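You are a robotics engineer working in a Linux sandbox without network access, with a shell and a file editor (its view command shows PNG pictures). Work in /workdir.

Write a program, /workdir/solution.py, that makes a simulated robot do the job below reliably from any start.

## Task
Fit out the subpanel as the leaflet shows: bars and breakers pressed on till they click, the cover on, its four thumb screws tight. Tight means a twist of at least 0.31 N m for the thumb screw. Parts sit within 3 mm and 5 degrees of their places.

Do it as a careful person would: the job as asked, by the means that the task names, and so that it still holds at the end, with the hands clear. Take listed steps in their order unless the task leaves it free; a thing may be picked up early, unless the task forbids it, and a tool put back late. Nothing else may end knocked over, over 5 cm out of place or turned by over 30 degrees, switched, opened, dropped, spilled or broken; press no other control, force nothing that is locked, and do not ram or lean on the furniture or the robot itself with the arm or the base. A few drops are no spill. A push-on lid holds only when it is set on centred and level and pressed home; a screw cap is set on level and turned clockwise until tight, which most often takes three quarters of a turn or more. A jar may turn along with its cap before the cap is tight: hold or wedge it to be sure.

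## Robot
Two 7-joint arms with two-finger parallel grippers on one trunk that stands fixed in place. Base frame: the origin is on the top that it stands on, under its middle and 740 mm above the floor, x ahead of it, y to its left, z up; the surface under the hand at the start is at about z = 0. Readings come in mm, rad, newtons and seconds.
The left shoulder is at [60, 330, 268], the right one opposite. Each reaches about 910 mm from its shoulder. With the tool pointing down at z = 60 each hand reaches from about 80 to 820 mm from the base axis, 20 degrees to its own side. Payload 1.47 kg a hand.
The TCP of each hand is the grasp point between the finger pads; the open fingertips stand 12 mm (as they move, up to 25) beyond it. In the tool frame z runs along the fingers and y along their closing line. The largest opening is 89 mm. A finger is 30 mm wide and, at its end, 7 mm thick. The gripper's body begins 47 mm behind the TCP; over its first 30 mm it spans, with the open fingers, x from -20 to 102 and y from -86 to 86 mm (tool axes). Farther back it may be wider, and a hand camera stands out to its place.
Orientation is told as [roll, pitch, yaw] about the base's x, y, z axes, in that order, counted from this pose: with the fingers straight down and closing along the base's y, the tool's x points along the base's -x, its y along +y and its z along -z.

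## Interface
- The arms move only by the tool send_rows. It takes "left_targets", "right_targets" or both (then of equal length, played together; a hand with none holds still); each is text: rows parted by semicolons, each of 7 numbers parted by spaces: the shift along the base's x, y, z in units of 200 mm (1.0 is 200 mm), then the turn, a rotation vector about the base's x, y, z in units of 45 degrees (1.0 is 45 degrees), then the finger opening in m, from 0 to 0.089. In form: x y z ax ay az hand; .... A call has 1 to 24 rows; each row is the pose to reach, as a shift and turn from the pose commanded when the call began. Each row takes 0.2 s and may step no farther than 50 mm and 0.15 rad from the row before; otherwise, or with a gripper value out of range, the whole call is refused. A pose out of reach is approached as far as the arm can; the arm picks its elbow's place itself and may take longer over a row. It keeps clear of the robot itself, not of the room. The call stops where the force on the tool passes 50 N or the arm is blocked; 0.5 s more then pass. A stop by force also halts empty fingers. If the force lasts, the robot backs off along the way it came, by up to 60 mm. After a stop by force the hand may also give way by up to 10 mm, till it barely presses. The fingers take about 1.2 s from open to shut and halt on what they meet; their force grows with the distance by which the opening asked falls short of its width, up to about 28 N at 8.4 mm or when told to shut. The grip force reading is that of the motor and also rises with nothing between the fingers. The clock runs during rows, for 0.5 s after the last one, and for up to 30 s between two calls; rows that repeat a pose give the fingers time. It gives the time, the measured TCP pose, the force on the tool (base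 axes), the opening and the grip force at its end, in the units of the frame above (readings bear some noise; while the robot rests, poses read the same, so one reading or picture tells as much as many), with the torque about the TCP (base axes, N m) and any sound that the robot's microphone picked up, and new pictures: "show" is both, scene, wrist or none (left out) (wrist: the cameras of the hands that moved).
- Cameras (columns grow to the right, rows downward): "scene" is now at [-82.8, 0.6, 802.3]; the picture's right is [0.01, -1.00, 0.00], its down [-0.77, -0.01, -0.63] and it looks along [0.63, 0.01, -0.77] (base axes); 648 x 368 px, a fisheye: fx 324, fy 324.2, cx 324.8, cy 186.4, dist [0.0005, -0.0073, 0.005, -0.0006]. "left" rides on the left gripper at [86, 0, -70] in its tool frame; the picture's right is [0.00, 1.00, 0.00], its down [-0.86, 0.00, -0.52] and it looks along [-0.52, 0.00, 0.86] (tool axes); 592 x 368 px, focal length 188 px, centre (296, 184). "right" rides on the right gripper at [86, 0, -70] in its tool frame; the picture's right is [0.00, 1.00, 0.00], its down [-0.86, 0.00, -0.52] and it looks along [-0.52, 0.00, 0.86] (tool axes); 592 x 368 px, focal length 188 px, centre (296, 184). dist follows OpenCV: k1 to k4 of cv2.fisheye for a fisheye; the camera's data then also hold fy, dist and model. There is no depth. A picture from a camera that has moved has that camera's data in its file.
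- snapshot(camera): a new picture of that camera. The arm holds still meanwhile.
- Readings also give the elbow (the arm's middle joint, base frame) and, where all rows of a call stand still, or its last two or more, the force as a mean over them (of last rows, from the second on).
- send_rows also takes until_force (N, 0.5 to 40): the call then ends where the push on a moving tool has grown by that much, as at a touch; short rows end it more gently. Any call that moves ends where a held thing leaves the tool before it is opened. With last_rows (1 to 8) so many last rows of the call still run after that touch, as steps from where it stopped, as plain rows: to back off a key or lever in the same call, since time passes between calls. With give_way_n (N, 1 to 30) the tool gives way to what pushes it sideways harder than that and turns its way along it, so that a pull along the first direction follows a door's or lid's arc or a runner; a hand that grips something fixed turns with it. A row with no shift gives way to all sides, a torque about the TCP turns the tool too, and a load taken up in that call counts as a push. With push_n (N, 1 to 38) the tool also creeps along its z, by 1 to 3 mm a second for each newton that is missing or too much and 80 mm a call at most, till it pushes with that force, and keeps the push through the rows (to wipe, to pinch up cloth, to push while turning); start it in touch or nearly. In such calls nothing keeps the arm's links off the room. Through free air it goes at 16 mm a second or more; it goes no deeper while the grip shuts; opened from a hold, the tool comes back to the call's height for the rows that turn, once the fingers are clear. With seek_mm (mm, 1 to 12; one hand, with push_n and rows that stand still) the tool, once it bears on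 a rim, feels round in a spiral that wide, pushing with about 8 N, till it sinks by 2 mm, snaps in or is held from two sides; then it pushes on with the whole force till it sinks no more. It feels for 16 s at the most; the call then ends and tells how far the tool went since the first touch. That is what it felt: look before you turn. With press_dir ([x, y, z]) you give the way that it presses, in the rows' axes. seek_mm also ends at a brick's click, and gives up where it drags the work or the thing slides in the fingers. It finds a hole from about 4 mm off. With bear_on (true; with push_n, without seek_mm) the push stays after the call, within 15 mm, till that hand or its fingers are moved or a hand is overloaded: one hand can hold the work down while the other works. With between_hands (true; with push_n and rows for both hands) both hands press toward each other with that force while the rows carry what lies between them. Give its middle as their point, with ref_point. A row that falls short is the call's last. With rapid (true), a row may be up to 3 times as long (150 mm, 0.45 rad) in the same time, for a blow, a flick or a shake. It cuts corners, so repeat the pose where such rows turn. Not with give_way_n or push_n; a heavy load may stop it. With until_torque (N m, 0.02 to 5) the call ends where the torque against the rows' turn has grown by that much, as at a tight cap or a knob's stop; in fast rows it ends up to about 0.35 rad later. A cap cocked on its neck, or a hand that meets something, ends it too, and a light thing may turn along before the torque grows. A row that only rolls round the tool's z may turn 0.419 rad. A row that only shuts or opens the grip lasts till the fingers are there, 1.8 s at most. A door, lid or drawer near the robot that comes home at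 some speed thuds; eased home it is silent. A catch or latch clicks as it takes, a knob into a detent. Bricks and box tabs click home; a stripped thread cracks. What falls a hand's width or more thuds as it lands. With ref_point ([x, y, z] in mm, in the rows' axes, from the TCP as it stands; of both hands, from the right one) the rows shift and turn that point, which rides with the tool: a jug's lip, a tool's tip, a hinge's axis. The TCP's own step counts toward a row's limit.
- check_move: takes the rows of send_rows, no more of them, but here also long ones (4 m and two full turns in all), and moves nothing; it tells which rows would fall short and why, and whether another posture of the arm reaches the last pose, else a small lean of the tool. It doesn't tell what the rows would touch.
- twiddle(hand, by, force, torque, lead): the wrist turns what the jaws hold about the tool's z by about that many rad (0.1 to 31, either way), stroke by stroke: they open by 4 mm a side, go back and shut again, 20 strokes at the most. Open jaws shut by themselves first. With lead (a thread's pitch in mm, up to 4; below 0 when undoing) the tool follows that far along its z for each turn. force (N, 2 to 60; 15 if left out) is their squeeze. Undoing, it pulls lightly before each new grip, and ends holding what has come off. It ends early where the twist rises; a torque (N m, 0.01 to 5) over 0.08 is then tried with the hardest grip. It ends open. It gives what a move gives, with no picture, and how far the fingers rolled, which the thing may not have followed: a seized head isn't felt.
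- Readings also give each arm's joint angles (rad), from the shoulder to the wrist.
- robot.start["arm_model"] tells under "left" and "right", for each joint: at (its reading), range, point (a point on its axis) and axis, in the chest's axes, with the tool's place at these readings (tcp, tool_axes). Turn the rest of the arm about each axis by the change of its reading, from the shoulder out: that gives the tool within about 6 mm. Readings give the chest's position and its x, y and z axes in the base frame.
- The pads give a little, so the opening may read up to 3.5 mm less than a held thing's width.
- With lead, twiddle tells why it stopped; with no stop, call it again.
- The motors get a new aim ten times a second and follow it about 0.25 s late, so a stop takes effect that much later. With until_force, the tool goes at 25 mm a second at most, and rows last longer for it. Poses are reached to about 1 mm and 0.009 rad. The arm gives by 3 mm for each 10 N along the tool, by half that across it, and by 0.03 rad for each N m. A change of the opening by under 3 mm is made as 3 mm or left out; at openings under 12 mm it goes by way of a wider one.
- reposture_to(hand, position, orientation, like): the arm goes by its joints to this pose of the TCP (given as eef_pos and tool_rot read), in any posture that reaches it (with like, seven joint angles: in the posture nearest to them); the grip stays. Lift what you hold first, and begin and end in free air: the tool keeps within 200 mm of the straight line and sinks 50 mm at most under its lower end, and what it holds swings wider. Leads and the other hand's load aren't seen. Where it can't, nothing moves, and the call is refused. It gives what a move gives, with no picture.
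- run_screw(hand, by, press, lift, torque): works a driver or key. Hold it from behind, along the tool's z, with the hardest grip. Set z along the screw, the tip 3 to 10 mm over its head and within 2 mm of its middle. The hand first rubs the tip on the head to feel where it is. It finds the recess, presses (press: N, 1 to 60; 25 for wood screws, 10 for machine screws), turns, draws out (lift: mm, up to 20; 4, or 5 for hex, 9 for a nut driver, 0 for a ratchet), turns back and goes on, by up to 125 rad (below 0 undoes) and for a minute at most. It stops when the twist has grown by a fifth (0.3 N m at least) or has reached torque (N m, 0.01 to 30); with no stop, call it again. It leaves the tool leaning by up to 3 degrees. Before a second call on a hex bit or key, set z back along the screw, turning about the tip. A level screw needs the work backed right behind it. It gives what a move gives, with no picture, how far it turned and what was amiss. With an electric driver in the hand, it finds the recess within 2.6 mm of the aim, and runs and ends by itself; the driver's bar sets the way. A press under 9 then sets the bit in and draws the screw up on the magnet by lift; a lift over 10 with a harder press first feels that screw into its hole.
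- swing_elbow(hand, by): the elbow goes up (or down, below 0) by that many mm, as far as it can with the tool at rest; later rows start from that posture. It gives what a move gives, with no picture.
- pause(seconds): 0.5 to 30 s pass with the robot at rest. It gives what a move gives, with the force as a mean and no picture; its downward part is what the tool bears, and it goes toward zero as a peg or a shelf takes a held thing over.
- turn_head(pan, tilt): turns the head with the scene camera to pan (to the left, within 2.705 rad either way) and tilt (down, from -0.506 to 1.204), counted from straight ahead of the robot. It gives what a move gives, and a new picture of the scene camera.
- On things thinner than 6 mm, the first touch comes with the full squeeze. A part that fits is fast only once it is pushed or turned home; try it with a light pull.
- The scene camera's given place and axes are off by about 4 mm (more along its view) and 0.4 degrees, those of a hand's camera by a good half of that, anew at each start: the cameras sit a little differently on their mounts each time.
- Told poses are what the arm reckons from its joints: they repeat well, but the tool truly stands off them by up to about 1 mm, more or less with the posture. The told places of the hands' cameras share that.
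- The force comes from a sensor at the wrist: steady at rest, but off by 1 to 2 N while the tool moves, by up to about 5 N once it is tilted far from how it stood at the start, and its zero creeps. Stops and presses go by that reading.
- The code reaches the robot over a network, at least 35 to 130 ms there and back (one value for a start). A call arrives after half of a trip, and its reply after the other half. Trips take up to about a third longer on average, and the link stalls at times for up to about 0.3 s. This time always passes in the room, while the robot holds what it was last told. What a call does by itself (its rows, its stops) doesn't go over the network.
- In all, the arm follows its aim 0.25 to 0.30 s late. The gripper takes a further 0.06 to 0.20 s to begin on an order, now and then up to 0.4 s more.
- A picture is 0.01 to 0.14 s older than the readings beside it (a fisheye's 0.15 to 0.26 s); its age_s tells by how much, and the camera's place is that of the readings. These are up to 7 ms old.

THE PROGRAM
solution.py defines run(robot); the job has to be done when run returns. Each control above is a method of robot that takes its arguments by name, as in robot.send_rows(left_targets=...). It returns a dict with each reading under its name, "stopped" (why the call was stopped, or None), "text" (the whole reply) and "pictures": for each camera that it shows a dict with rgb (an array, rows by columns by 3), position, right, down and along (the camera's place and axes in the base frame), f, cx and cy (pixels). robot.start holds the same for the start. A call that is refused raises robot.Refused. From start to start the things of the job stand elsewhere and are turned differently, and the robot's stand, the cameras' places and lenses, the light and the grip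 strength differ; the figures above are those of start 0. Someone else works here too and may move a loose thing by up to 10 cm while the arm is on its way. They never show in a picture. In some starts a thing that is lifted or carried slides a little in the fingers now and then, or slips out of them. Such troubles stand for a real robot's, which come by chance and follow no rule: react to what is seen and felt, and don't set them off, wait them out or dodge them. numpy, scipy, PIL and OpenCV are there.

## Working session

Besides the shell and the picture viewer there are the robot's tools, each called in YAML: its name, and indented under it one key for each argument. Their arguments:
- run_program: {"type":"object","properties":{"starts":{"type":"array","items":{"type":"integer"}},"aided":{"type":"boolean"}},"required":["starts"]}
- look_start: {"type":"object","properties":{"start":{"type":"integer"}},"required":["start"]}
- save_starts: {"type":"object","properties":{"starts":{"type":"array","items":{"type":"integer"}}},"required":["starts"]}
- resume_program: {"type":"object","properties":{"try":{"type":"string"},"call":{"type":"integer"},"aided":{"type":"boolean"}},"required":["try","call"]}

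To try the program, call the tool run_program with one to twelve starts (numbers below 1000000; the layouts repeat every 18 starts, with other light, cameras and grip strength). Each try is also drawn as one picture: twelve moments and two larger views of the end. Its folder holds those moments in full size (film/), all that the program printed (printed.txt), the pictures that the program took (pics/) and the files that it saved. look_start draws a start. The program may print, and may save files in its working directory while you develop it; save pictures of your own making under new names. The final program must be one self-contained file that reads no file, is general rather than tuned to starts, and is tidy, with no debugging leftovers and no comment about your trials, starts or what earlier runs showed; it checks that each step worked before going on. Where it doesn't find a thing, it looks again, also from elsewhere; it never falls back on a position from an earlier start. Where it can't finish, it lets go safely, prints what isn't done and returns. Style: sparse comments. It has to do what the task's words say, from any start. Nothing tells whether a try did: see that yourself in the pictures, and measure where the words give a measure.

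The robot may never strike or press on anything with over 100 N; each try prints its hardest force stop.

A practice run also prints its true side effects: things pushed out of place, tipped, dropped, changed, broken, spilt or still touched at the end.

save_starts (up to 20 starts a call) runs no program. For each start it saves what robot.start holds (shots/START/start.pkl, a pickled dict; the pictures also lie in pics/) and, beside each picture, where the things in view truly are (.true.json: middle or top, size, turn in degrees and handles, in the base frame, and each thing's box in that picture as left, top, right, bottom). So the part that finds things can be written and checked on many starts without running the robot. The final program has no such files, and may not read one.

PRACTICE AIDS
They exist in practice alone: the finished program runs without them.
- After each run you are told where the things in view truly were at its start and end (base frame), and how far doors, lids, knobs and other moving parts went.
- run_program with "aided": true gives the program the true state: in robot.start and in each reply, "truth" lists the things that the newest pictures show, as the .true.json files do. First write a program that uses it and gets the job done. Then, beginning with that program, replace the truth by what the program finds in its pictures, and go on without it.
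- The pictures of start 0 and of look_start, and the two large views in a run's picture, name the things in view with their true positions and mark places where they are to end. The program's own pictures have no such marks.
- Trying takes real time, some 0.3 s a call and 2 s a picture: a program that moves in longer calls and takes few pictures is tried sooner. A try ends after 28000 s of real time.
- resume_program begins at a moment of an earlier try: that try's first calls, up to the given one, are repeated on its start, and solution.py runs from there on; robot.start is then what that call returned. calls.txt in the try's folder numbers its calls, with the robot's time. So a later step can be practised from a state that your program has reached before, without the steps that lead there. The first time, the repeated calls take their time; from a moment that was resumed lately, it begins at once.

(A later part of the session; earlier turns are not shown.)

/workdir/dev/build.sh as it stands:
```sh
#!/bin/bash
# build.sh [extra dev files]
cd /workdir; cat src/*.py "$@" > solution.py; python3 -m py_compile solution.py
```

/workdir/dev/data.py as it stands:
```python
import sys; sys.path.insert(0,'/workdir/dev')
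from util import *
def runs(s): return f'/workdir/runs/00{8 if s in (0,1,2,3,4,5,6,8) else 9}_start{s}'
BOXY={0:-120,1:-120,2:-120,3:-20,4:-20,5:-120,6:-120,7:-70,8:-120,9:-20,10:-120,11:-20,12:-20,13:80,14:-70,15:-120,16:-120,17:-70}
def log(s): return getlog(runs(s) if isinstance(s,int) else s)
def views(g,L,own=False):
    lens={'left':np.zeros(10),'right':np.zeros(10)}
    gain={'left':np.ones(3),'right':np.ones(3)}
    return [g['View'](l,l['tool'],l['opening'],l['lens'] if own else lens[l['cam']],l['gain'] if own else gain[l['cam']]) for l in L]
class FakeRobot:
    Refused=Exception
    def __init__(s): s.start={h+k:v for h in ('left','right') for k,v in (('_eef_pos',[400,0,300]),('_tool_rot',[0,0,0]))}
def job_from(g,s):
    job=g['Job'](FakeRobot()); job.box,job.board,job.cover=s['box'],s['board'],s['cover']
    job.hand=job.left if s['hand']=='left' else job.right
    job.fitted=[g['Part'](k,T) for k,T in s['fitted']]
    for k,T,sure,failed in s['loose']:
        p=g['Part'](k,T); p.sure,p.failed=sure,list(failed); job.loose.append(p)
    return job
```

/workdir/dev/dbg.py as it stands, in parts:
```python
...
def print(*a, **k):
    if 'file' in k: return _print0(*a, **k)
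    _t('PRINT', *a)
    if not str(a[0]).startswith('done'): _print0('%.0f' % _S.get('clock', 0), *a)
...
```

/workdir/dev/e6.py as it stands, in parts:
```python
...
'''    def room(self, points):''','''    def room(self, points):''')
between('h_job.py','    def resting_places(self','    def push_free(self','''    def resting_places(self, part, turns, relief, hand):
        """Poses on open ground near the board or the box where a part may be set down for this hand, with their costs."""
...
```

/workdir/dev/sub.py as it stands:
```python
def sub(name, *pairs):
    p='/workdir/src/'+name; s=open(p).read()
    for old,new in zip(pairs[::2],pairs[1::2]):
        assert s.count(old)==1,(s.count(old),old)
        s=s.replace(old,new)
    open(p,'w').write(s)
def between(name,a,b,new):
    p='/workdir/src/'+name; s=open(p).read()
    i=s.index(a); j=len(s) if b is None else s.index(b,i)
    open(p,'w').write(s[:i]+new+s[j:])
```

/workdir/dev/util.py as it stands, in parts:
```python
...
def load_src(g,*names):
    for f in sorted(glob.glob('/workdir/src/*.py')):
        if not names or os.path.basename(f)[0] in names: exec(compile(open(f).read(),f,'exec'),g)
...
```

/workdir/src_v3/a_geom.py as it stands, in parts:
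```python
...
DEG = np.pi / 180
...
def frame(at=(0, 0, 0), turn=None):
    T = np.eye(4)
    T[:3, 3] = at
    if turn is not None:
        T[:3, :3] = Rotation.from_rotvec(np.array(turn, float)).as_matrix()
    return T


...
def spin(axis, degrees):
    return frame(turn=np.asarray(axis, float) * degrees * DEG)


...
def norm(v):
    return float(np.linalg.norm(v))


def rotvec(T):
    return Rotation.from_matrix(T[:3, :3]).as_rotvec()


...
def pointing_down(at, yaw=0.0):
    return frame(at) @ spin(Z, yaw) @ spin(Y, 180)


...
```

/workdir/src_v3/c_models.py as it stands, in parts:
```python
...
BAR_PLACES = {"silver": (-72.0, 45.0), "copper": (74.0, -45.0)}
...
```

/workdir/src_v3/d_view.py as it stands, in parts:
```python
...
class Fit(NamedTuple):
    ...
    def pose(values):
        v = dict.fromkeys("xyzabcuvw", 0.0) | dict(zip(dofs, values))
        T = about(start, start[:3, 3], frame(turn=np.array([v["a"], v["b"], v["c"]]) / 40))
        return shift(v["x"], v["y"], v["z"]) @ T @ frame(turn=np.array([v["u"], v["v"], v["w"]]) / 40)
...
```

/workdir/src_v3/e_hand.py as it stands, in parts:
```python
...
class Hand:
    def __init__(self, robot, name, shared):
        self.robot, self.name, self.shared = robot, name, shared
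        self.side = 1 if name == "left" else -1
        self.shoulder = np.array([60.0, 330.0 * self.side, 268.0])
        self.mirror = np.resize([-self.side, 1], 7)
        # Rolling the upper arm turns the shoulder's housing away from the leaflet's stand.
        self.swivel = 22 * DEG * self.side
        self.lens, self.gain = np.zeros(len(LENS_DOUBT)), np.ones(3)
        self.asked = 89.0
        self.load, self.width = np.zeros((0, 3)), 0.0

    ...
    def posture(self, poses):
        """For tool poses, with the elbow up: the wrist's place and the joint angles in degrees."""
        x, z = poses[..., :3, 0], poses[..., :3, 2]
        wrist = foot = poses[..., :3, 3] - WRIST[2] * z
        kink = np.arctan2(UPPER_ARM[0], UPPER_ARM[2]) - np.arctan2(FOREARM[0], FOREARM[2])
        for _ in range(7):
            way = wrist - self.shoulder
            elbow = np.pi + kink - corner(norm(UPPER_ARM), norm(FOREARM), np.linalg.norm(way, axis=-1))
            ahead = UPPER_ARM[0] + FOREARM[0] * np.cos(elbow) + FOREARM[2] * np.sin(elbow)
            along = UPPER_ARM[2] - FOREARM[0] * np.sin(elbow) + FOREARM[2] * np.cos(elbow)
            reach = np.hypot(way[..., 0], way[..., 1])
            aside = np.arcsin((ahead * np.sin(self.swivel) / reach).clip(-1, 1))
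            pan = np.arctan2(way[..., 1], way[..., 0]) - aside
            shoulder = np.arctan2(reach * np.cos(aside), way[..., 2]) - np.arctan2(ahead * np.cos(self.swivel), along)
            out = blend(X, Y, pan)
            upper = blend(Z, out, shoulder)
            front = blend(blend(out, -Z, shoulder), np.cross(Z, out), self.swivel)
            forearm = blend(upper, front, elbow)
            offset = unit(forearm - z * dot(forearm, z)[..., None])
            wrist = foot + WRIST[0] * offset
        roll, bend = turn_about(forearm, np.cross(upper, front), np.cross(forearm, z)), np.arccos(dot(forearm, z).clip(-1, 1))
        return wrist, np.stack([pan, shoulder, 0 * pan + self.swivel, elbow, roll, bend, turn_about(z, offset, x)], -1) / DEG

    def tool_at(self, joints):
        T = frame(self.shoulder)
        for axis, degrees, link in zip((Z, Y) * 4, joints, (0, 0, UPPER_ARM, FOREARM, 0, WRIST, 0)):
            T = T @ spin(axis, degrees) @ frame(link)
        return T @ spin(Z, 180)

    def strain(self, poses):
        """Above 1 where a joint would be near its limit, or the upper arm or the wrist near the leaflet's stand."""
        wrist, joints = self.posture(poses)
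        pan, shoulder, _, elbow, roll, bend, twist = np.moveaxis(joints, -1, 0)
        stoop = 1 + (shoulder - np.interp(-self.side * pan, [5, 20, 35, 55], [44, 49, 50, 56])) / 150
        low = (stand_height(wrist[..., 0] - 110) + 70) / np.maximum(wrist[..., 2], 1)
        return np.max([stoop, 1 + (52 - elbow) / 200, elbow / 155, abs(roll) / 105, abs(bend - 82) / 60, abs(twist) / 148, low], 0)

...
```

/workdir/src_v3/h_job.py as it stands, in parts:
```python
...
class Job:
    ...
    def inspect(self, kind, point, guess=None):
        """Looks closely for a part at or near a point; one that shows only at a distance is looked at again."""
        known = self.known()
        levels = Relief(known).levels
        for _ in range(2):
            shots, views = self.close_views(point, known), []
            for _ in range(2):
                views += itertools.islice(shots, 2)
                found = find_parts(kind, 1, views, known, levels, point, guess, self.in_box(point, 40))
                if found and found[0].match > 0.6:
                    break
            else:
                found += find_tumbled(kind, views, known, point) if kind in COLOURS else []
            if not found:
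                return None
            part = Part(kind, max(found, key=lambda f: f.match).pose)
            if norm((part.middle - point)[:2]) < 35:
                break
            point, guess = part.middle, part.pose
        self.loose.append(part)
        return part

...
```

```bash
cd /workdir && python3 - <<'E'
import sys; sys.path.insert(0,'dev')
from sub import *
sub('e_hand.py',
'''        # Rolling the upper arm turns the shoulder's housing away from the leaflet's stand.
        self.swivel = 22 * DEG * self.side
''','',
'''            reach = np.hypot(way[..., 0], way[..., 1])
            aside = np.arcsin((ahead * np.sin(self.swivel) / reach).clip(-1, 1))
            pan = np.arctan2(way[..., 1], way[..., 0]) - aside
            shoulder = np.arctan2(reach * np.cos(aside), way[..., 2]) - np.arctan2(ahead * np.cos(self.swivel), along)
''','''            reach, bearing = np.hypot(way[..., 0], way[..., 1]), np.arctan2(way[..., 1], way[..., 0])
            # The upper arm is rolled to keep the shoulder turned inward, with its housing off the leaflet's stand.
            swivel = self.side * np.arcsin((np.sin(self.side * bearing + 8 * DEG) * reach / ahead).clip(0.37, 0.8))
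            aside = np.arcsin((ahead * np.sin(swivel) / reach).clip(-1, 1))
            pan = bearing - aside
            shoulder = np.arctan2(reach * np.cos(aside), way[..., 2]) - np.arctan2(ahead * np.cos(swivel), along)
''',
'np.cross(Z, out), self.swivel)','np.cross(Z, out), swivel)',
'0 * pan + self.swivel,','swivel,')
E
(python3 dev/q1.py a 0,1,2,3,4,5,6,7,8 > v/q1_b0.txt 2>&1 & python3 dev/q1.py a 9,10,11,12,13,14,15,16,17 > v/q1_b1.txt 2>&1; wait); cat v/q1_b0.txt v/q1_b1.txt
```

```text
0 J1>=18 si:20 co:45 sc:19/4 sc:15/8 sc:3 sc:56
1 J1>=8 si:18 co:46 sc:11/4 sc:14/8 sc:3 sc:156/76
2 J1>=8 si:157/35 co:51 sc:12/4 sc:217/155/77 sc:3 sc:2
3 J1>=8 si:21 co:32 sc:12/7 sc:7 sc:2 sc:6
4 J1>=8 si:20 co:30 sc:X sc:3 sc:10 sc:5
5 J1>=8 si:18 co:44 sc:X sc:11/8 sc:3 sc:156/76
6 J1>=22 si:17 co:44 sc:10/4 sc:14/8 sc:2 sc:1
7 J1>=15 si:18 co:31 sc:17/8 sc:8 sc:1 sc:2
8 J1>=25 si:17 co:43 sc:9/4 sc:13/8 sc:2 sc:1
9 J1>=8 si:19 co:31 sc:11/7 sc:7 sc:3 sc:165/77
10 J1>=8 si:18 co:X sc:10/4 sc:14/8 sc:3 sc:155/76
11 J1>=8 si:19 co:30 sc:170/77 sc:4 sc:14 sc:33
12 J1>=8 si:19 co:27 sc:11/7 sc:7 sc:1 sc:174/77
13 J1>=8 si:21 co:27 sc:6 sc:2 sc:3 sc:8
14 J1>=-2 si:337/38 co:33 sc:11/8 sc:9 sc:2 sc:7
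15 J1>=8 si:18 co:41 sc:9/4 sc:13/8 sc:6 sc:173/76
16 J1>=8 si:X co:34 sc:12/4 sc:15/8 sc:4 sc:175/75
17 J1>=8 si:24 co:33 sc:11/8 sc:9 sc:2 sc:158/77
```

```bash
cd /workdir && python3 - <<'E'
import sys; sys.path.insert(0,'dev')
from sub import *
sub('h_job.py',
'''                if found and found[0].match > 0.6:
                    break
''','''                leaning = found and kind in BAR_PLACES and abs(found[0].pose[2, :3]).max() < 0.99
                if found and found[0].match > 0.6 and not leaning:
                    break
''')
from data import *
load_src(globals())
rng=np.random.default_rng(0)
for n in ('left','right'):
    h=Hand(None,n,{}); errs=[]
    for _ in range(3000):
        T=pointing_down((rng.uniform(330,720),h.side*rng.uniform(-100,800),rng.uniform(20,300)),rng.uniform(0,360))
        T=frame(T[:3,3])@spin(spin(Z,rng.uniform(0,360))[:3,0],rng.choice([0,30,65]))@frame(-T[:3,3])@T
        if h.strain(T)<1.06:
            j=h.posture(T)[1]; U=h.tool_at(j); errs.append((norm(U[:3,3]-T[:3,3]),norm(rotvec(U@inv(T)))/DEG,-h.side*j[0],abs(j[2]),j[1]))
    e=np.array(errs); print(n,len(e),np.percentile(e,[0,5,50,95,99,100],axis=0).round(1).T)
E
cat src/g_find.py
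```

```text
left 1672 [[  0.    0.    0.    0.1   0.6 106.7]
 [  0.    0.    0.    0.    0.    0. ]
 [-34.   -3.4  19.3  67.1  78.1  97.8]
 [ 21.7  21.7  21.7  53.1  53.1  53.1]
 [-59.9 -22.8  20.4  50.8  57.1  64.3]]
right 1750 [[  0.    0.    0.    0.1   0.6 100. ]
 [  0.    0.    0.    0.    0.    0. ]
 [-35.9  -4.3  22.5  66.6  79.6  95.8]
 [ 21.7  21.7  21.7  53.1  53.1  53.1]
 [-67.8 -25.1  21.4  50.5  56.2  64.2]]


# ---------------------------------------------------------------- finding things

USUAL_LIGHT = 88


def chroma(rgb):
    rgb = rgb + 8
    return np.log(rgb[..., 0] / rgb[..., 1]), np.log(rgb[..., 2] / rgb[..., 1]), rgb.mean(-1)


def tone(rgb, name):
    """How well colours fit a material, from 0 to 1."""
    red, blue, light = chroma(rgb)
    plain = ramp(red, -0.09, -0.02) * ramp(red, 0.35, 0.25) * ramp(blue, -0.24, -0.14) * ramp(blue, 0.25, 0.15)
    return {"plain": lambda: plain,
            "grey": lambda: plain * ramp(light, 80, 120) * ramp(red - blue, 0.27, 0.18),
            "white": lambda: plain * ramp(light, 130, 180) * ramp(red - blue, 0.2, 0.1),
            "black": lambda: np.maximum(plain * ramp(light, 135, 90), ramp(light, 45, 30)),
            "wood": lambda: ramp(red, -0.04, 0.02) * ramp(red, 0.35, 0.25) * ramp(red - blue, 0.16, 0.26) * ramp(light, 60, 90),
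            "mat": lambda: ramp(red, 0.0, -0.06) * ramp(blue, 0.0, -0.08),
            "red": lambda: ramp(red, 0.3, 0.6) * ramp(blue, -0.4, -0.28),
            "green": lambda: ramp(red, -0.22, -0.45) * ramp(blue, 0, -0.15),
            "blue": lambda: ramp(blue, 0.15, 0.35),
            "copper": lambda: ramp(red - blue, 0.2, 0.6)}[name]().astype(np.float32)


def shade(shape, T, views, solid, name):
    """How well one solid of a shape shows that material."""
    hull = apply(T, shape.hulls[solid])
    if len(shape.hulls) == 1:
        # A bar's sides mirror what it lies on, so only its upper face tells.
        hull = hull[np.argsort(hull @ (T[:3, :3] @ np.round(T[2, :3] / abs(T[2, :3]).max() * 0.5001)))[4:]]
    points = np.vstack([hull.mean(0) + k * (hull - hull.mean(0)) for k in (0.25, 0.5, 0.75)])
    values = np.concatenate([tone(view.colours(points), name)[view.shows(points)] for view in views])
    return float(values.mean()) if len(values) else 0.0


class Plan:
    """A picture laid flat on one level, with the things already known blanked out."""

    def __init__(self, view, level, step, known=(), in_box=False):
        self.step = step
        half = int(1.3 * (view.eye[2] - level) / step)
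        grid = np.arange(-half, half + 1) * step
        self.points = np.dstack([*np.meshgrid(grid + view.eye[0], grid + view.eye[1]), np.full((len(grid),) * 2, level)])
        free = view.beside(known, in_box)
        self.shown = view.shows(self.points).astype(np.float32)
        self.open = (view.at(free, view.project(self.points)) > 0) & (self.points[..., 0] > 320) & (self.points[..., 0] < 790)
        self.rgb = view.colours(self.points).astype(np.float32)

    def tones(self, *names):
        return np.dstack([tone(self.rgb, name) * self.shown for name in names])

    def mean(self, image, size):
        return cv2.blur(image, tuple(int(v / self.step / 2) * 2 + 1 for v in size), borderType=cv2.BORDER_CONSTANT)

    def ring(self, image, inner, outer):
        a, b = np.prod(inner), np.prod(outer)
        return (self.mean(image, outer) * b - self.mean(image, inner) * a) / (b - a)

    def peaks(self, layers, measure, yaws, apart, least, most):
        """The best places and yaws for `measure`, which rates a pattern lying along x at each place."""
        n = len(layers)
        best, turned = np.zeros((n, n), np.float32), np.zeros((n, n))
        for yaw in yaws:
            turn = cv2.getRotationMatrix2D(((n - 1) / 2,) * 2, float(yaw), 1)
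            score = measure(*cv2.split(cv2.warpAffine(layers, turn, (n, n))))
            score = cv2.warpAffine(score, turn, (n, n), flags=cv2.INTER_LINEAR | cv2.WARP_INVERSE_MAP)
            turned[score > best] = yaw
            best = np.maximum(best, score)
        best *= self.open
        found = []
        while len(found) < most and best.max() > least:
            row, column = np.unravel_index(best.argmax(), best.shape)
            found.append((float(best[row, column]), self.points[row, column], turned[row, column]))
            cv2.circle(best, (int(column), int(row)), int(apart / self.step), 0, -1)
        return found


def best_fit(shape, guesses, views, span, dofs, reaches=(4, 3, 2, 1.5, 1.5), others=(), keep=3, hold=0.05):
    rough = sorted((align(shape, T, views, span, others) for T in guesses), key=lambda f: -f.evidence)
    fine = [fit(shape, f.pose, views, dofs, reaches, others, hold=hold) for f in rough[:keep]]
    return max(fine, key=lambda f: f.evidence, default=Fit(np.eye(4), 0.0, 0.0))


def balance(views, box):
    """Sets a camera's gains so that its pictures of the box are of middling brightness and the box's posts are grey."""
    posts = apply(box, [(x + a, y + b, BOX_TOP) for x, y in SCREW_HOLES for a in (-8, 8) for b in (-8, 8)])
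    colours = np.vstack([view.at(view.img, view.project(posts[view.shows(posts)])) for view in views])
    grey = np.median(colours[colours.max(1) <= max(245, np.quantile(colours.max(1), 0.2))], 0)
    views[0].gain[:] = grey.mean() / grey * USUAL_LIGHT / np.mean([view.img.mean() for view in views])


def find_box(view):
    """Looks for the dark slot block in its grey tray; the box's x points away from the copper stabs."""
    plan = Plan(view, 15, 3)
    red, blue, light = chroma(plan.rgb)
    layers = np.dstack([ramp(light, 100, 60), ramp(np.hypot(red, blue), 0.35, 0.2)]) * plan.shown[..., None]

    def measure(dark, dull):
        return plan.mean(dark, (70, 250)) - plan.ring(dark, (95, 275), (170, 300)) + plan.mean(dull, (190, 320)) - 1
    marks = plan.peaks(layers.astype(np.float32), measure, range(0, 180, 4), 100, 0.05, 3)
    guesses = [frame(at * [1, 1, 0]) @ spin(Z, yaw + more) for _, at, yaw in marks for more in range(-8, 9, 2)]
    found = best_fit(BOX, guesses, [view], 36, "xyc")
    if found.match < 0.5:
        return None
    stabs = np.array([(x, (n - 4.5) * SLOT_PITCH + y, 18) for n in range(10) for x in (-29, -25, -21) for y in (-2, 0, 2)])
    return max((found.pose, found.pose @ spin(Z, 180)), key=lambda T: tone(view.colours(apply(T, stabs)), "copper").sum())


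def find_cover(views, known, level=20, guesses=()):
    guesses = list(guesses)
    for view in views:
        plan = Plan(view, level, 3, known)

        def measure(grey):
            return (plan.ring(grey, (60, 270), (190, 320)) - 0.5 * plan.mean(grey, (36, 240))
                    - plan.ring(grey, (215, 345), (250, 380)))
        guesses += [frame(at) @ spin(Z, yaw) for _, at, yaw in plan.peaks(plan.tones("grey"), measure, range(0, 180, 3), 40, 0.2, 2)]
    found = best_fit(COVER, guesses, views, 15, "xyzabc", (10, 8, 6, 4, 3, 2, 1.5), known)
    return found.pose if found.match > 0.5 else None


def find_board(views, known):
    """The board, with its x toward the row of screw holes."""
    guesses = []
    for view in views:
        plan = Plan(view, BOARD_TOP, 3)
        layers = plan.tones("wood", "black")
        glare = ramp(plan.rgb[..., 0] / view.gain[0], 240, 250) * ramp(plan.rgb[..., 1] / view.gain[1], 200, 220)
        layers[..., 0] = np.maximum(layers[..., 0], glare * plan.shown)

        def measure(wood, black):
            return plan.mean(wood + 0.7 * black, 2 * BOARD_HALF) - plan.ring(wood, 2 * BOARD_HALF + 8, 2 * BOARD_HALF + 45)
        for _, at, yaw in plan.peaks(layers, measure, range(-45, 46, 3), 20, 0.3, 3):
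            guesses.append(frame(at * [1, 1, 0]) @ spin(Z, yaw))
    found = best_fit(BOARD, guesses, views, 20, "xyc", (8, 6, 4, 3, 2, 1.5), known)
    return found.pose if found.match > 0.28 else None


def seeds(kind, view, known, in_box=False):
    """Places in a picture where a part of this kind may be: (score, point on the line of sight, yaw)."""
    grounds = [BOARD] + [COVER] * in_box + [BOX] * (in_box and kind not in BAR_PLACES)
    known = [(shape, T) for shape, T in known if shape not in grounds]
    if kind == "screw":
        plan = Plan(view, 22, 2, known, in_box)

        def measure(black, plain):
            # In deep shadow everything is black, but the mat keeps its tint.
            return sum(plan.mean(knob, (16, 16)) - 0.8 * plan.ring(knob, (36, 36), (50, 50)) for knob in (black / 2, black * plain / 2))
        return plan.peaks(plan.tones("black", "plain"), measure, [0], 22, 0.2, 8)
    if kind in BAR_PLACES:
        plan = Plan(view, 22, 2, known, in_box)
        vivid = 2 * plan.rgb - plan.rgb.mean(2, keepdims=True)
        metal = (1 - plan.tones("mat", "wood").max(2)) * ramp(plan.rgb.mean(2), 35, 60)

        def measure(*layers):
            image, metal, free = np.dstack(layers[:3]), layers[3], cv2.erode(layers[4], np.ones((3, 3)))
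            gx, gy = (np.linalg.norm(cv2.Sobel(image, -1, *order), axis=2) for order in ((1, 0), (0, 1)))
            side = cv2.dilate(plan.mean(ramp(gy - 1.5 * gx, 15, 120) * free, (80, 2)), np.ones((3, 1)))
            end = cv2.dilate(plan.mean(ramp(gx - gy, 15, 120) * free, (2, 10)), np.ones((1, 9)))
            sides = np.minimum(np.roll(side, 4, 0), np.roll(side, -4, 0))
            ends = np.roll(end, 22, 1) + np.roll(end, -22, 1)
            return sides * (0.3 + 0.35 * ends) * (0.2 + 0.8 * plan.mean(metal * free, (84, 10)))
        layers = np.dstack([vivid, metal, plan.open]).astype(np.float32)
        return plan.peaks(layers, measure, range(0, 180, 4), 25, 0.08, 4)
    plan = Plan(view, 68, 2, known, in_box)
    wide = 2 * SHAPES[kind].hulls[2][:, 1].max()

    def measure(colour, black):
        return (plan.mean(colour, (44, wide)) - plan.ring(colour, (56, wide + 12), (76, wide + 32))
                + 0.3 * plan.ring(black, (46, wide), (72, wide)) * (plan.mean(colour, (44, wide)) > 0.2))

    def bulk(colour, black):
        return 0.3 * plan.mean((black + colour) * plan.open, (40, 40)) * ramp(plan.mean(black * plan.open, (40, 40)), 0.1, 0.3)
    layers = plan.tones(kind, "black")
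    return plan.peaks(layers, measure, range(0, 180, 15), 30, 0.25, 5) + plan.peaks(layers, bulk, [0], 50, 0.18, 0 if in_box else 1)


def rests_at(kind, view, point, yaw, levels, usual):
    """Resting poses of a part that would show at this point of a picture: the usual ones, or all of them."""
    shape, ray, level = SHAPES[kind], point - view.eye, np.eye(4)
    around = [spin(Z, yaw + a) for a in range(0, 360, 15)]
    if kind in BAR_PLACES:
        along = spin(Z, yaw)[:3, 0]
        poses = [shift(z=z) @ axes((0, 0, 0), along, Z) for z in levels]
        for rise in (-0.6, -0.4, -0.2, 0.2, 0.4, 0.6):
            y = unit(along + rise * ray / ray[2])
            poses.append(resting(shape, axes((0, 0, 0), y, Z - y * y[2])))
        if not usual:
            poses = [shift(z=z) @ resting(shape, a @ spin(X, 90)) for a in around[:6] for z in levels]
    elif kind == "screw":
        turns = [level, spin(Y, 180)] + [a @ spin(Y, tilt) for a in around[::3] for tilt in (56, 90)]
        poses = [shift(z=z) @ resting(shape, turn) for turn in turns for z in levels]
        poses += [shift(z=z - SHANK) for z in levels if z > SHANK]
    else:
        rests = [level] if usual else [spin(X, 90), spin(X, -90), spin(Y, 90), spin(Y, -90)]
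        poses = [shift(z=z) @ resting(shape, a @ rest) for a in around for rest in rests for z in levels]
    middle = shape.hulls[2 if kind in COLOURS else 0].mean(0)
    return [frame(view.eye + ray * (apply(T, middle)[2] - view.eye[2]) / ray[2] - apply(T, middle)) @ T for T in poses]


def squared_up(kind, T, levels):
    """The pose stood square on the nearest level, where it nearly is so."""
    shape = SHAPES[kind]
    k = abs(T[2, :3]).argmax()
    up = T[:3, k] * np.sign(T[2, k])
    if angle(up, Z) > (22 if kind in BAR_PLACES else 10) or (kind == "screw" and k != 2):
        return None
    T = about(T, shape.middle(T), frame(turn=unit(np.cross(up, Z)) * angle(up, Z) * DEG))
    sunk = [0, SHANK, BOX_TOP + COVER_THICK - SCREW_REST] if kind == "screw" and T[2, 2] > 0 else [0]
    gaps = np.subtract.outer(levels, sunk).ravel() - apply(T, shape.points)[:, 2].min()
    gap = gaps[abs(gaps).argmin()]
    return shift(z=gap) @ T if abs(gap) < (7 if kind in BAR_PLACES else 3) else None


def ribbing(T, views):
    """How strongly a bar's row of screw heads shows where this pose would have it."""
    y, best = np.arange(-31.5, 31.5, 0.75), 0.0
    for view, z in itertools.product(views, (12.2, 13.4)):
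        line = np.column_stack([0 * y, y, 0 * y + z])
        seen = view.shows(apply(T, line)) & ~BARE_BAR.hides(apply(inv(T), view.eye), line)
        if seen.mean() > 0.7:
            light = np.sqrt(view.colours(apply(T, line[seen])))
            best = max(best, abs(np.exp(2j * np.pi * y[seen] / 9) @ (light - light.mean(0))).mean() / seen.sum())
    return best


def unrest(T, relief):
    """A penalty for a bar's pose in which half of it rests on nothing, is sunk into something or balances on an edge."""
    skin = BARE_BAR.skin[0]
    points = apply(T, skin)
    gaps = points[:, 2] - relief.height[relief.cells(points)]
    floating = gaps.min() if abs(T[2, 1]) > 0.9 else max(gaps[skin[:, 1] < 3].min(), gaps[skin[:, 1] > -3].min())
    balancing = ramp(abs(T[2, 0] * T[2, 2]), 0.08, 0.25) * ramp(abs(T[2, 1]), 0.12, 0.06)
    return 0.3 * (ramp(floating, 2.5, 10) + ramp((gaps < -2).mean(), 0.03, 0.3) + balancing)


def settle_bar(poses, views, others, levels, guess):
    """The best of these poses after fitting. A bar's top is where its screw heads show; if they do not, it faces down."""
    shape, relief = SHAPES["silver"], Relief(others)

    def refit(model, T, dofs="xyzabc"):
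        found = fit(model, T, views, dofs, (3, 2, 1.5, 1.5) if model is BARE_BAR else (2, 2, 1.5, 1.5), others)
        return found._replace(match=found.match - unrest(found.pose, relief))

    def better_square(model, found):
        square = squared_up("silver", found.pose, levels)
        square = found if square is None else refit(model, square, "xyc")
        return square._replace(match=max(square.match, found.match)) if square.match > found.match - 0.25 else found

    def best(starts):
        return max((better_square(BARE_BAR, refit(BARE_BAR, T)) for T in starts), key=lambda f: f.match)

    def turned(T, turn):
        return T @ about(np.eye(4), shape.centre, turn)

    aligned = sorted((align(BARE_BAR, T, views, 16, others) for T in poses), key=lambda f: -f.evidence)
    rough = best([fit(BARE_BAR, f.pose, views, "xyzcu", (4, 3, 2), others).pose for f in aligned[:5]] + [poses[-1]])
    for _ in range(3 * (rough.match > 0.3)):
        hop = best([rough.pose @ shift(y=y) for y in (-12, -6, 6, 12)] + [turned(rough.pose, spin(Y, roll)) for roll in (-20, 20)])
        if hop.match < rough.match + 0.01:
            break
        rough = hop
    rolls = [turned(rough.pose, spin(Y, roll)) for roll in (0, 90, 180, 270)]
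    fits = [refit(shape, T) for T in rolls]
    ribs = np.array([ribbing(f.pose, views) for f in fits])
    stood = guess is not None and abs(guess[2, 1]) > 0.9
    likely = [0.07 * (angle(T[:3, 2], guess[:3, 2]) < 45) if stood else -0.15 * round(T[2, 2]) for T in rolls]
    found = better_square(shape, fits[(ribs + likely).argmax()])
    return found._replace(match=found.match + 0.05 if ribs.max() > 0.3 else min(found.match, 0.57))


def settle(kind, poses, views, others, levels, guess):
    """The best of these poses after fitting; the part is taken to tilt only where the pictures insist."""
    if kind in BAR_PLACES:
        return settle_bar(poses, views, others, levels, guess)
    shape, screw = SHAPES[kind], kind == "screw"
    if screw and guess is not None and guess[2, 2] > 0.99 and guess[2, 3] > BOX_TOP - SHANK:
        standing = fit(shape, guess, views, "xyz", (4, 3, 2, 1.5, 1.5), others)
        if standing.match > 0.5 and norm((standing.pose - guess)[:3, 3]) < 5:
            return standing
    found = best_fit(shape, poses, views, 9 if screw else 16, "xyzc", others=others, keep=5, hold=(0.05, 0.05, 6 if screw else 1, 0.05))
    if found.match < 0.3:
        return found
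    tilted = fit(shape, found.pose, views, "xyzabc", (3, 2, 1.5, 1.5), others)
    found = tilted if tilted.match > found.match + (0.06 if screw else 0.02) else found
    square = squared_up(kind, found.pose, levels)
    if square is None:
        return found
    square = fit(shape, square, views, "xyc", (2, 2, 1.5, 1.5), others)
    return square if square.match > found.match - 0.1 else found


def plausible(kind, found, views, others):
    shape = SHAPES[kind]
    points = apply(found.pose, shape.points)
    core = apply(found.pose, shape.hulls[0].mean(0) + 0.6 * (shape.hulls[0] - shape.hulls[0].mean(0)))
    if not -5 < points[:, 2].min() < 90 or any(other.holds(apply(inv(T), core), -1).mean() > 0.2 for other, T in others):
        return False
    if kind in BAR_PLACES:
        copper, wood, mat = (shade(shape, found.pose, views, 0, name) for name in ("copper", "wood", "mat"))
        return wood + mat < 0.65 and (copper > 0.35) == (kind == "copper")
    if kind == "screw":
        return shade(shape, found.pose, views, 0, "black") > 0.5
    face_down = found.pose[2, 2] < -0.3 and found.match > 0.48
    return (face_down or shade(shape, found.pose, views, 2, kind) > 0.12) and shade(shape, found.pose, views, 1, "black") > 0.25


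def nearby(known, point):
    return [(shape, T) for shape, T in known if norm((T[:3, 3] - point)[:2]) < 100 + abs(shape.points).max()]


def find_parts(kind, count, views, known, levels_at, around, guess=None, in_box=False):
    """Up to `count` fits of loose parts of this kind around a point; `guess` is a pose to try first."""
    shape, found = SHAPES[kind], []
    marks = [(*seed, view) for view in views for seed in seeds(kind, view, known, in_box) if norm(seed[1] - around) < 350]
    marks = sorted(marks, key=lambda mark: -mark[0])[:6 + 4 * count]
    if guess is not None:
        marks.insert(0, (np.inf, apply(guess, shape.hulls[2 if kind in COLOURS else 0].mean(0)), heading(guess[:3, 1]), views[0]))
    for usual, (score, point, yaw, view) in itertools.product((True, False)[:1 + (kind != "screw")], marks):
        sure = [f.pose for f in found if f.match > 0.58]
        if len(sure) >= count:
            break
        if any(shape.hides(apply(inv(T), view.eye), apply(inv(T), [2 * point - view.eye]), 4)[0] for T in sure):
            continue
        near = sorted((v for v in views if v.shows(point)), key=lambda v: norm(v.eye - point))[:3 if count > 1 else 4]
        others, levels = nearby(known, point), levels_at(point)
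        poses = rests_at(kind, view, point, yaw, levels, usual) + [guess] * (score == np.inf)
        best = settle(kind, poses, near, others, levels, guess) if near else Fit(np.eye(4), 0.0, 0.0)
        expected = guess is not None and norm(shape.middle(best.pose) - shape.middle(guess)) < 6
        if kind == "screw":
            best = best._replace(match=min(best.match, 1.15 * best.match * best.count / (best.count + 30)))
        if best.match > (0.38 if expected or kind == "screw" else 0.5) and plausible(kind, best, near, others):
            rivals = [f for f in found if norm(shape.middle(f.pose) - shape.middle(best.pose)) < 22]
            if all(f.match < best.match for f in rivals):
                found = [f for f in found if all(f is not rival for rival in rivals)] + [best]
    return sorted(found, key=lambda f: -f.match)[:count]


class Signs:
    """What in a picture speaks for or against a breaker of some colour, given the things already known."""

    def __init__(self, view, colour, known, relief):
        self.view, self.shape = view, SHAPES[colour]
        slope = view.on_level(np.dstack(np.meshgrid(*map(np.arange, view.size[::-1]))), 0) - view.eye
        self.ground = np.zeros(view.size, np.float32)
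        for z in np.arange(2, 96, 2):
            self.ground[relief.height[relief.cells(view.eye + slope * (1 - z / view.eye[2]))] >= z] = z
        self.ground[view.free == 0] = np.inf
        weight = np.where(view.beside([thing for thing in known if thing[0] is not BOARD], True), 1, 0.1)
        tones = [2 * tone(view.img * view.gain, name) - 1 for name in ("black", colour)]
        self.tones = np.array([np.minimum(tones[0], weight / 2), 3 * np.minimum(tones[1], weight)])
        self.bank = np.array([cv2.dilate(layer.astype(np.int16), np.ones((3, 3))) for layer in view.bank[16:24]]) / 127

    def lookup(self, points):
        pixels = self.view.project(points)
        u, v = ((pixels[..., k] + 0.5).astype(int).clip(0, self.view.size[1 - k] - 1) for k in (0, 1))
        return pixels, u, v, points[..., 2] > self.ground[v, u] - 2

    def rate(self, poses, edges):
        """How well the colours fit each pose and, with that weight, the edges."""
        eye = unit(np.einsum("ni,nij->nj", self.view.eye - poses[:, :3, 3], poses[:, :3, :3]) - self.shape.centre)
        points, normals, coloured = self.shape.skin
        _, u, v, shown = self.lookup(apply_all(poses, points))
        score = 4 * (self.tones[coloured, v, u] * shown * (eye @ normals.T).clip(0)).mean(1)
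        if edges:
            rows = self.shape.rows[::2]
            one, other = eye @ rows[:, 6:9].T, eye @ rows[:, 9:12].T
            pixels, u, v, shown = self.lookup(apply_all(poses, rows[:, :3]))
            along = self.view.project(apply_all(poses, rows[:, :3] + rows[:, 3:6])) - pixels
            layer = np.round(np.arctan2(-along[..., 0], along[..., 1]) * 8 / np.pi).astype(int) % 8
            shown &= (one * other < 0) | ((one > 0) & (other > 0) & (rows[:, 15] > 0))
            score += 2.5 * edges * ((self.bank[layer, v, u] - 0.15) * shown).mean(1)
        return score


def find_tumbled(colour, views, known, point):
    """A breaker in any attitude near a point: random poses are laid on the known things, and the best ones refined."""
    shape, relief, chance = SHAPES[colour], Relief(known), np.random.default_rng(0)
    signs = [Signs(view, colour, known, relief) for view in views]

    def placed(turns, middles):
        poses = np.tile(np.eye(4), (len(middles), 1, 1))
        poses[:, :3, :3], poses[:, :3, 3] = turns, middles - turns @ shape.centre
        return poses

    def sunk(poses):
        points = apply_all(poses, shape.skin[0][::3])
        return relief.height[relief.cells(points)] - points[..., 2]

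    def rate(poses, edges):
        depth = sunk(poses)
        return np.mean([s.rate(poses, edges) for s in signs], 0) - 2 * (depth > 2).mean(1) + 0.01 * (depth.max(1) + 4).clip(None, 0)

    def best(poses, scores, count):
        """The best poses, but only a few that are alike."""
        order = np.argsort(-scores)[:4 * count]
        marks = apply_all(poses[order], shape.centre + 30 * np.eye(3)).reshape(len(order), -1)
        alike = np.tril(cdist(marks, marks) < 30, -1).sum(1)
        return poses[order[np.argsort(0.03 * alike.clip(0, 20) - scores[order])[:count]]]

    poses = placed(Rotation.from_quat(chance.normal(size=(24000, 4))).as_matrix(), point + chance.uniform(-80, 80, (24000, 3)))
    poses[:, 2, 3] += np.quantile(sunk(poses), 0.96, 1)
    scores = np.concatenate([rate(some, 0) for some in np.split(poses, 12)])
    for keep, step in zip((600, 400, 300, 200, 150, 100, 80, 60, 50, 40), (9, 7, 6, 5, 4, 3, 2.5, 2, 1.5, 1)):
        brood = 3000 // keep
        parents = np.repeat(best(poses, scores, keep), brood, 0)
        steps = chance.normal(0, step, (len(parents), 6))
        steps[::brood] = 0
        turns = Rotation.from_rotvec(steps[:, 3:] / 35).as_matrix() @ parents[:, :3, :3]
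        poses = placed(turns, apply_all(parents, shape.centre[None])[:, 0] + 0.7 * steps[:, :3])
        scores = rate(poses, ramp(step, 8, 4))
        fittest = brood * np.arange(keep) + scores.reshape(keep, brood).argmax(1)
        poses, scores = poses[fittest], scores[fittest]
    others = nearby(known, point)
    fits = [fit(shape, T @ spin(Z, flip), views, "xyzabc", (4, 3, 2, 1.5, 1.5), others) for T in best(poses, scores, 14) for flip in (0, 180)]
    merits = 0.5 * rate(np.array([f.pose for f in fits]), 0) + [f.match for f in fits]
    found = fits[merits.argmax()]
    return [found] if merits.max() > 0.48 and plausible(colour, found, views, others) else []


def in_hand(kind, grasp, view, may_turn):
    """The tool's pose on a held part, as the picture shows it; the part can only slide down or turn between the pads."""
    line = view.tool[:3, 1]
    room = axes(apply(view.tool, (tip_reach(view.opening) - 4) * Z), line, line * line[2] - Z)
    shape, views, start = SHAPES[kind], [view.within(room)], inv(room) @ view.tool @ inv(grasp)
    dofs, turns = ("yxz", [0]) if kind == "screw" or not may_turn else ("yxzb", [0, -10, 10])

    def merit(slide, turn):
        T = shift(z=slide) @ spin(Y, turn) @ start
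        seen = fit(shape, T, views, dofs, (3, 2, 1.5, 1.5), hold=[20, 8, 1 if slide else 8, 4][:len(dofs)])
        aside, across, down = (seen.pose @ inv(start))[:3, 3]
        return seen.match - 0.02 * (aside ** 2 + across ** 2 + min(abs(down), 3)) - 0.08 * bool(turn), shift(y=-across) @ seen.pose
    best, pose = max((merit(slide, turn) for slide, turn in itertools.product((0, 3, 5, 7), turns)), key=lambda pair: pair[0])
    return inv(room @ pose) @ view.tool if best > 0.3 else grasp
```

```bash
cd /workdir && grep -n "leaning = found" src/h_job.py && grep -n "swivel" src/e_hand.py | head -3 && python3 - <<'E'
import sys; sys.path.insert(0,'dev')
from data import *
load_src(globals())
rng=np.random.default_rng(0)
h=Hand(None,'left',{})
for _ in range(6000):
    T=pointing_down((rng.uniform(330,720),h.side*rng.uniform(-100,800),rng.uniform(20,300)),rng.uniform(0,360))
    T=frame(T[:3,3])@spin(spin(Z,rng.uniform(0,360))[:3,0],rng.choice([0,30,65]))@frame(-T[:3,3])@T
    if h.strain(T)<1.06:
        w,j=h.posture(T); U=h.tool_at(j); e=norm(U[:3,3]-T[:3,3])
        if e>2: print('%.0f'%e,T[:3,3].round(),w.round(),j.round(),'%.2f'%h.strain(T))
E
```

```text
166:                leaning = found and kind in BAR_PLACES and abs(found[0].pose[2, :3]).max() < 0.99
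90:            swivel = self.side * np.arcsin((np.sin(self.side * bearing + 8 * DEG) * reach / ahead).clip(0.37, 0.8))
91:            aside = np.arcsin((ahead * np.sin(swivel) / reach).clip(-1, 1))
93:            shoulder = np.arctan2(reach * np.cos(aside), way[..., 2]) - np.arctan2(ahead * np.cos(swivel), along)
107 [362. 508. 181.] [166. 454. 340.] [ 12. -21.  53. 157. -89.  40. -51.] 1.03
5 [371. 558. 138.] [216. 518. 340.] [ -5. -25.  53. 158. -15.  23. 120.] 1.03
8 [383. 523. 286.] [153. 541. 402.] [  1. -49.  53. 156. -38.  41.  37.] 1.01
10 [330. 671. 217.] [177. 585. 407.] [  6. -28.  53. 146.  -0.  32. 116.] 0.94
22 [334. 657. 261.] [169. 571. 440.] [  3. -39.  53. 144.  21.  38. -72.] 0.93
143 [409. 145. 291.] [272. 334. 401.] [-69. -45.  22. 159. 101.  23.  29.] 1.02
2 [351. 599. 233.] [192. 586. 436.] [  -1.  -33.   53.  142.   -3.   50. -154.] 1.04
```

```bash
cd /workdir && dev/build.sh dev/dbg.py && cat dev/x5.py | head -30 && time python3 dev/x5.py 1 2>&1 | tail -15 | cut -c1-200
```

```text
# survey regression: x5.py exposure [starts]
import sys,os; sys.path.insert(0,'/workdir/dev')
from data import *
from multiprocessing import Pool
load_src(globals())
exec(os.environ.get('PATCH',''))
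D=pickle.load(open('v/surv.pkl','rb')); K=float(sys.argv[1])
NAME=dict(screw='thumb',copper='ground',silver='neutral',green='double')
def one(d):
    job=Job(FakeRobot()); s=d['s']; L=[dict(l) for l in d['L'] if l['cam']=='left']
    for l in L: l['rgb']=(cv2.imdecode(l['rgb'],1)*K).clip(0,255).astype(np.uint8)
    h=job.left; h.lens[:]=s['lens'][0]
    V=[View(l,l['tool'],l['opening'],h.lens,h.gain) for l in L]
    lens=h.lens.copy(); h.lens[:]=0; box=find_box(V[0]); h.lens[:]=lens
    out='' if box is not None and abs(box-s['box']).max()<12 and abs(box-s['box'])[:3,:3].max()<.1 else ' BOX'
    job.box=s['box']
    cal=[v for v,l in zip(V,L) if 'calibrate' in l['tag']]
    balance(cal if 'views' in balance.__code__.co_varnames[:1] else cal[0],job.box)
    sv=[v for v,l in zip(V,L) if 'survey' in l['tag']]
    job.board=find_board([v for v,l in zip(V,L) if l['tag']=='view_from<prepare'],job.known())
    true=s['board'] if d['st']!=124 else shift(529,199.4)@spin(Z,-3.2)
    if job.board is None or norm((job.board-true)[:3,3])>6: out+=' BOARD%s'%(None if job.board is None else job.board[:2,3].round())
    if job.board is None: return d['st'],out
    if len(sys.argv)>3: return d['st'],out
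    it=iter(sv); job.view_from=lambda *a:next(it)
    job.survey()
    tr=[(t['name'],np.array(t['centre'])) for l in L if 'survey' in l['tag'] for t in l['truth']]
    for p in job.loose:
        e=min([norm(p.middle-c) for n,c in tr if n.startswith(NAME[p.kind]) ] if p.kind in NAME else [norm(p.middle-c) for n,c in tr if 'breaker' in n],default=99)
        if e>8: out+=' !%s%s'%(p.kind,p.middle.round().astype(int))
1.0 38 16 !screw[626 385  13] | 17 BOARD[562. 251.] | 110 -copper | 125 BOARD[563. 252.]
real	4m11.603s
user	7m51.973s
sys	0m1.067s
```

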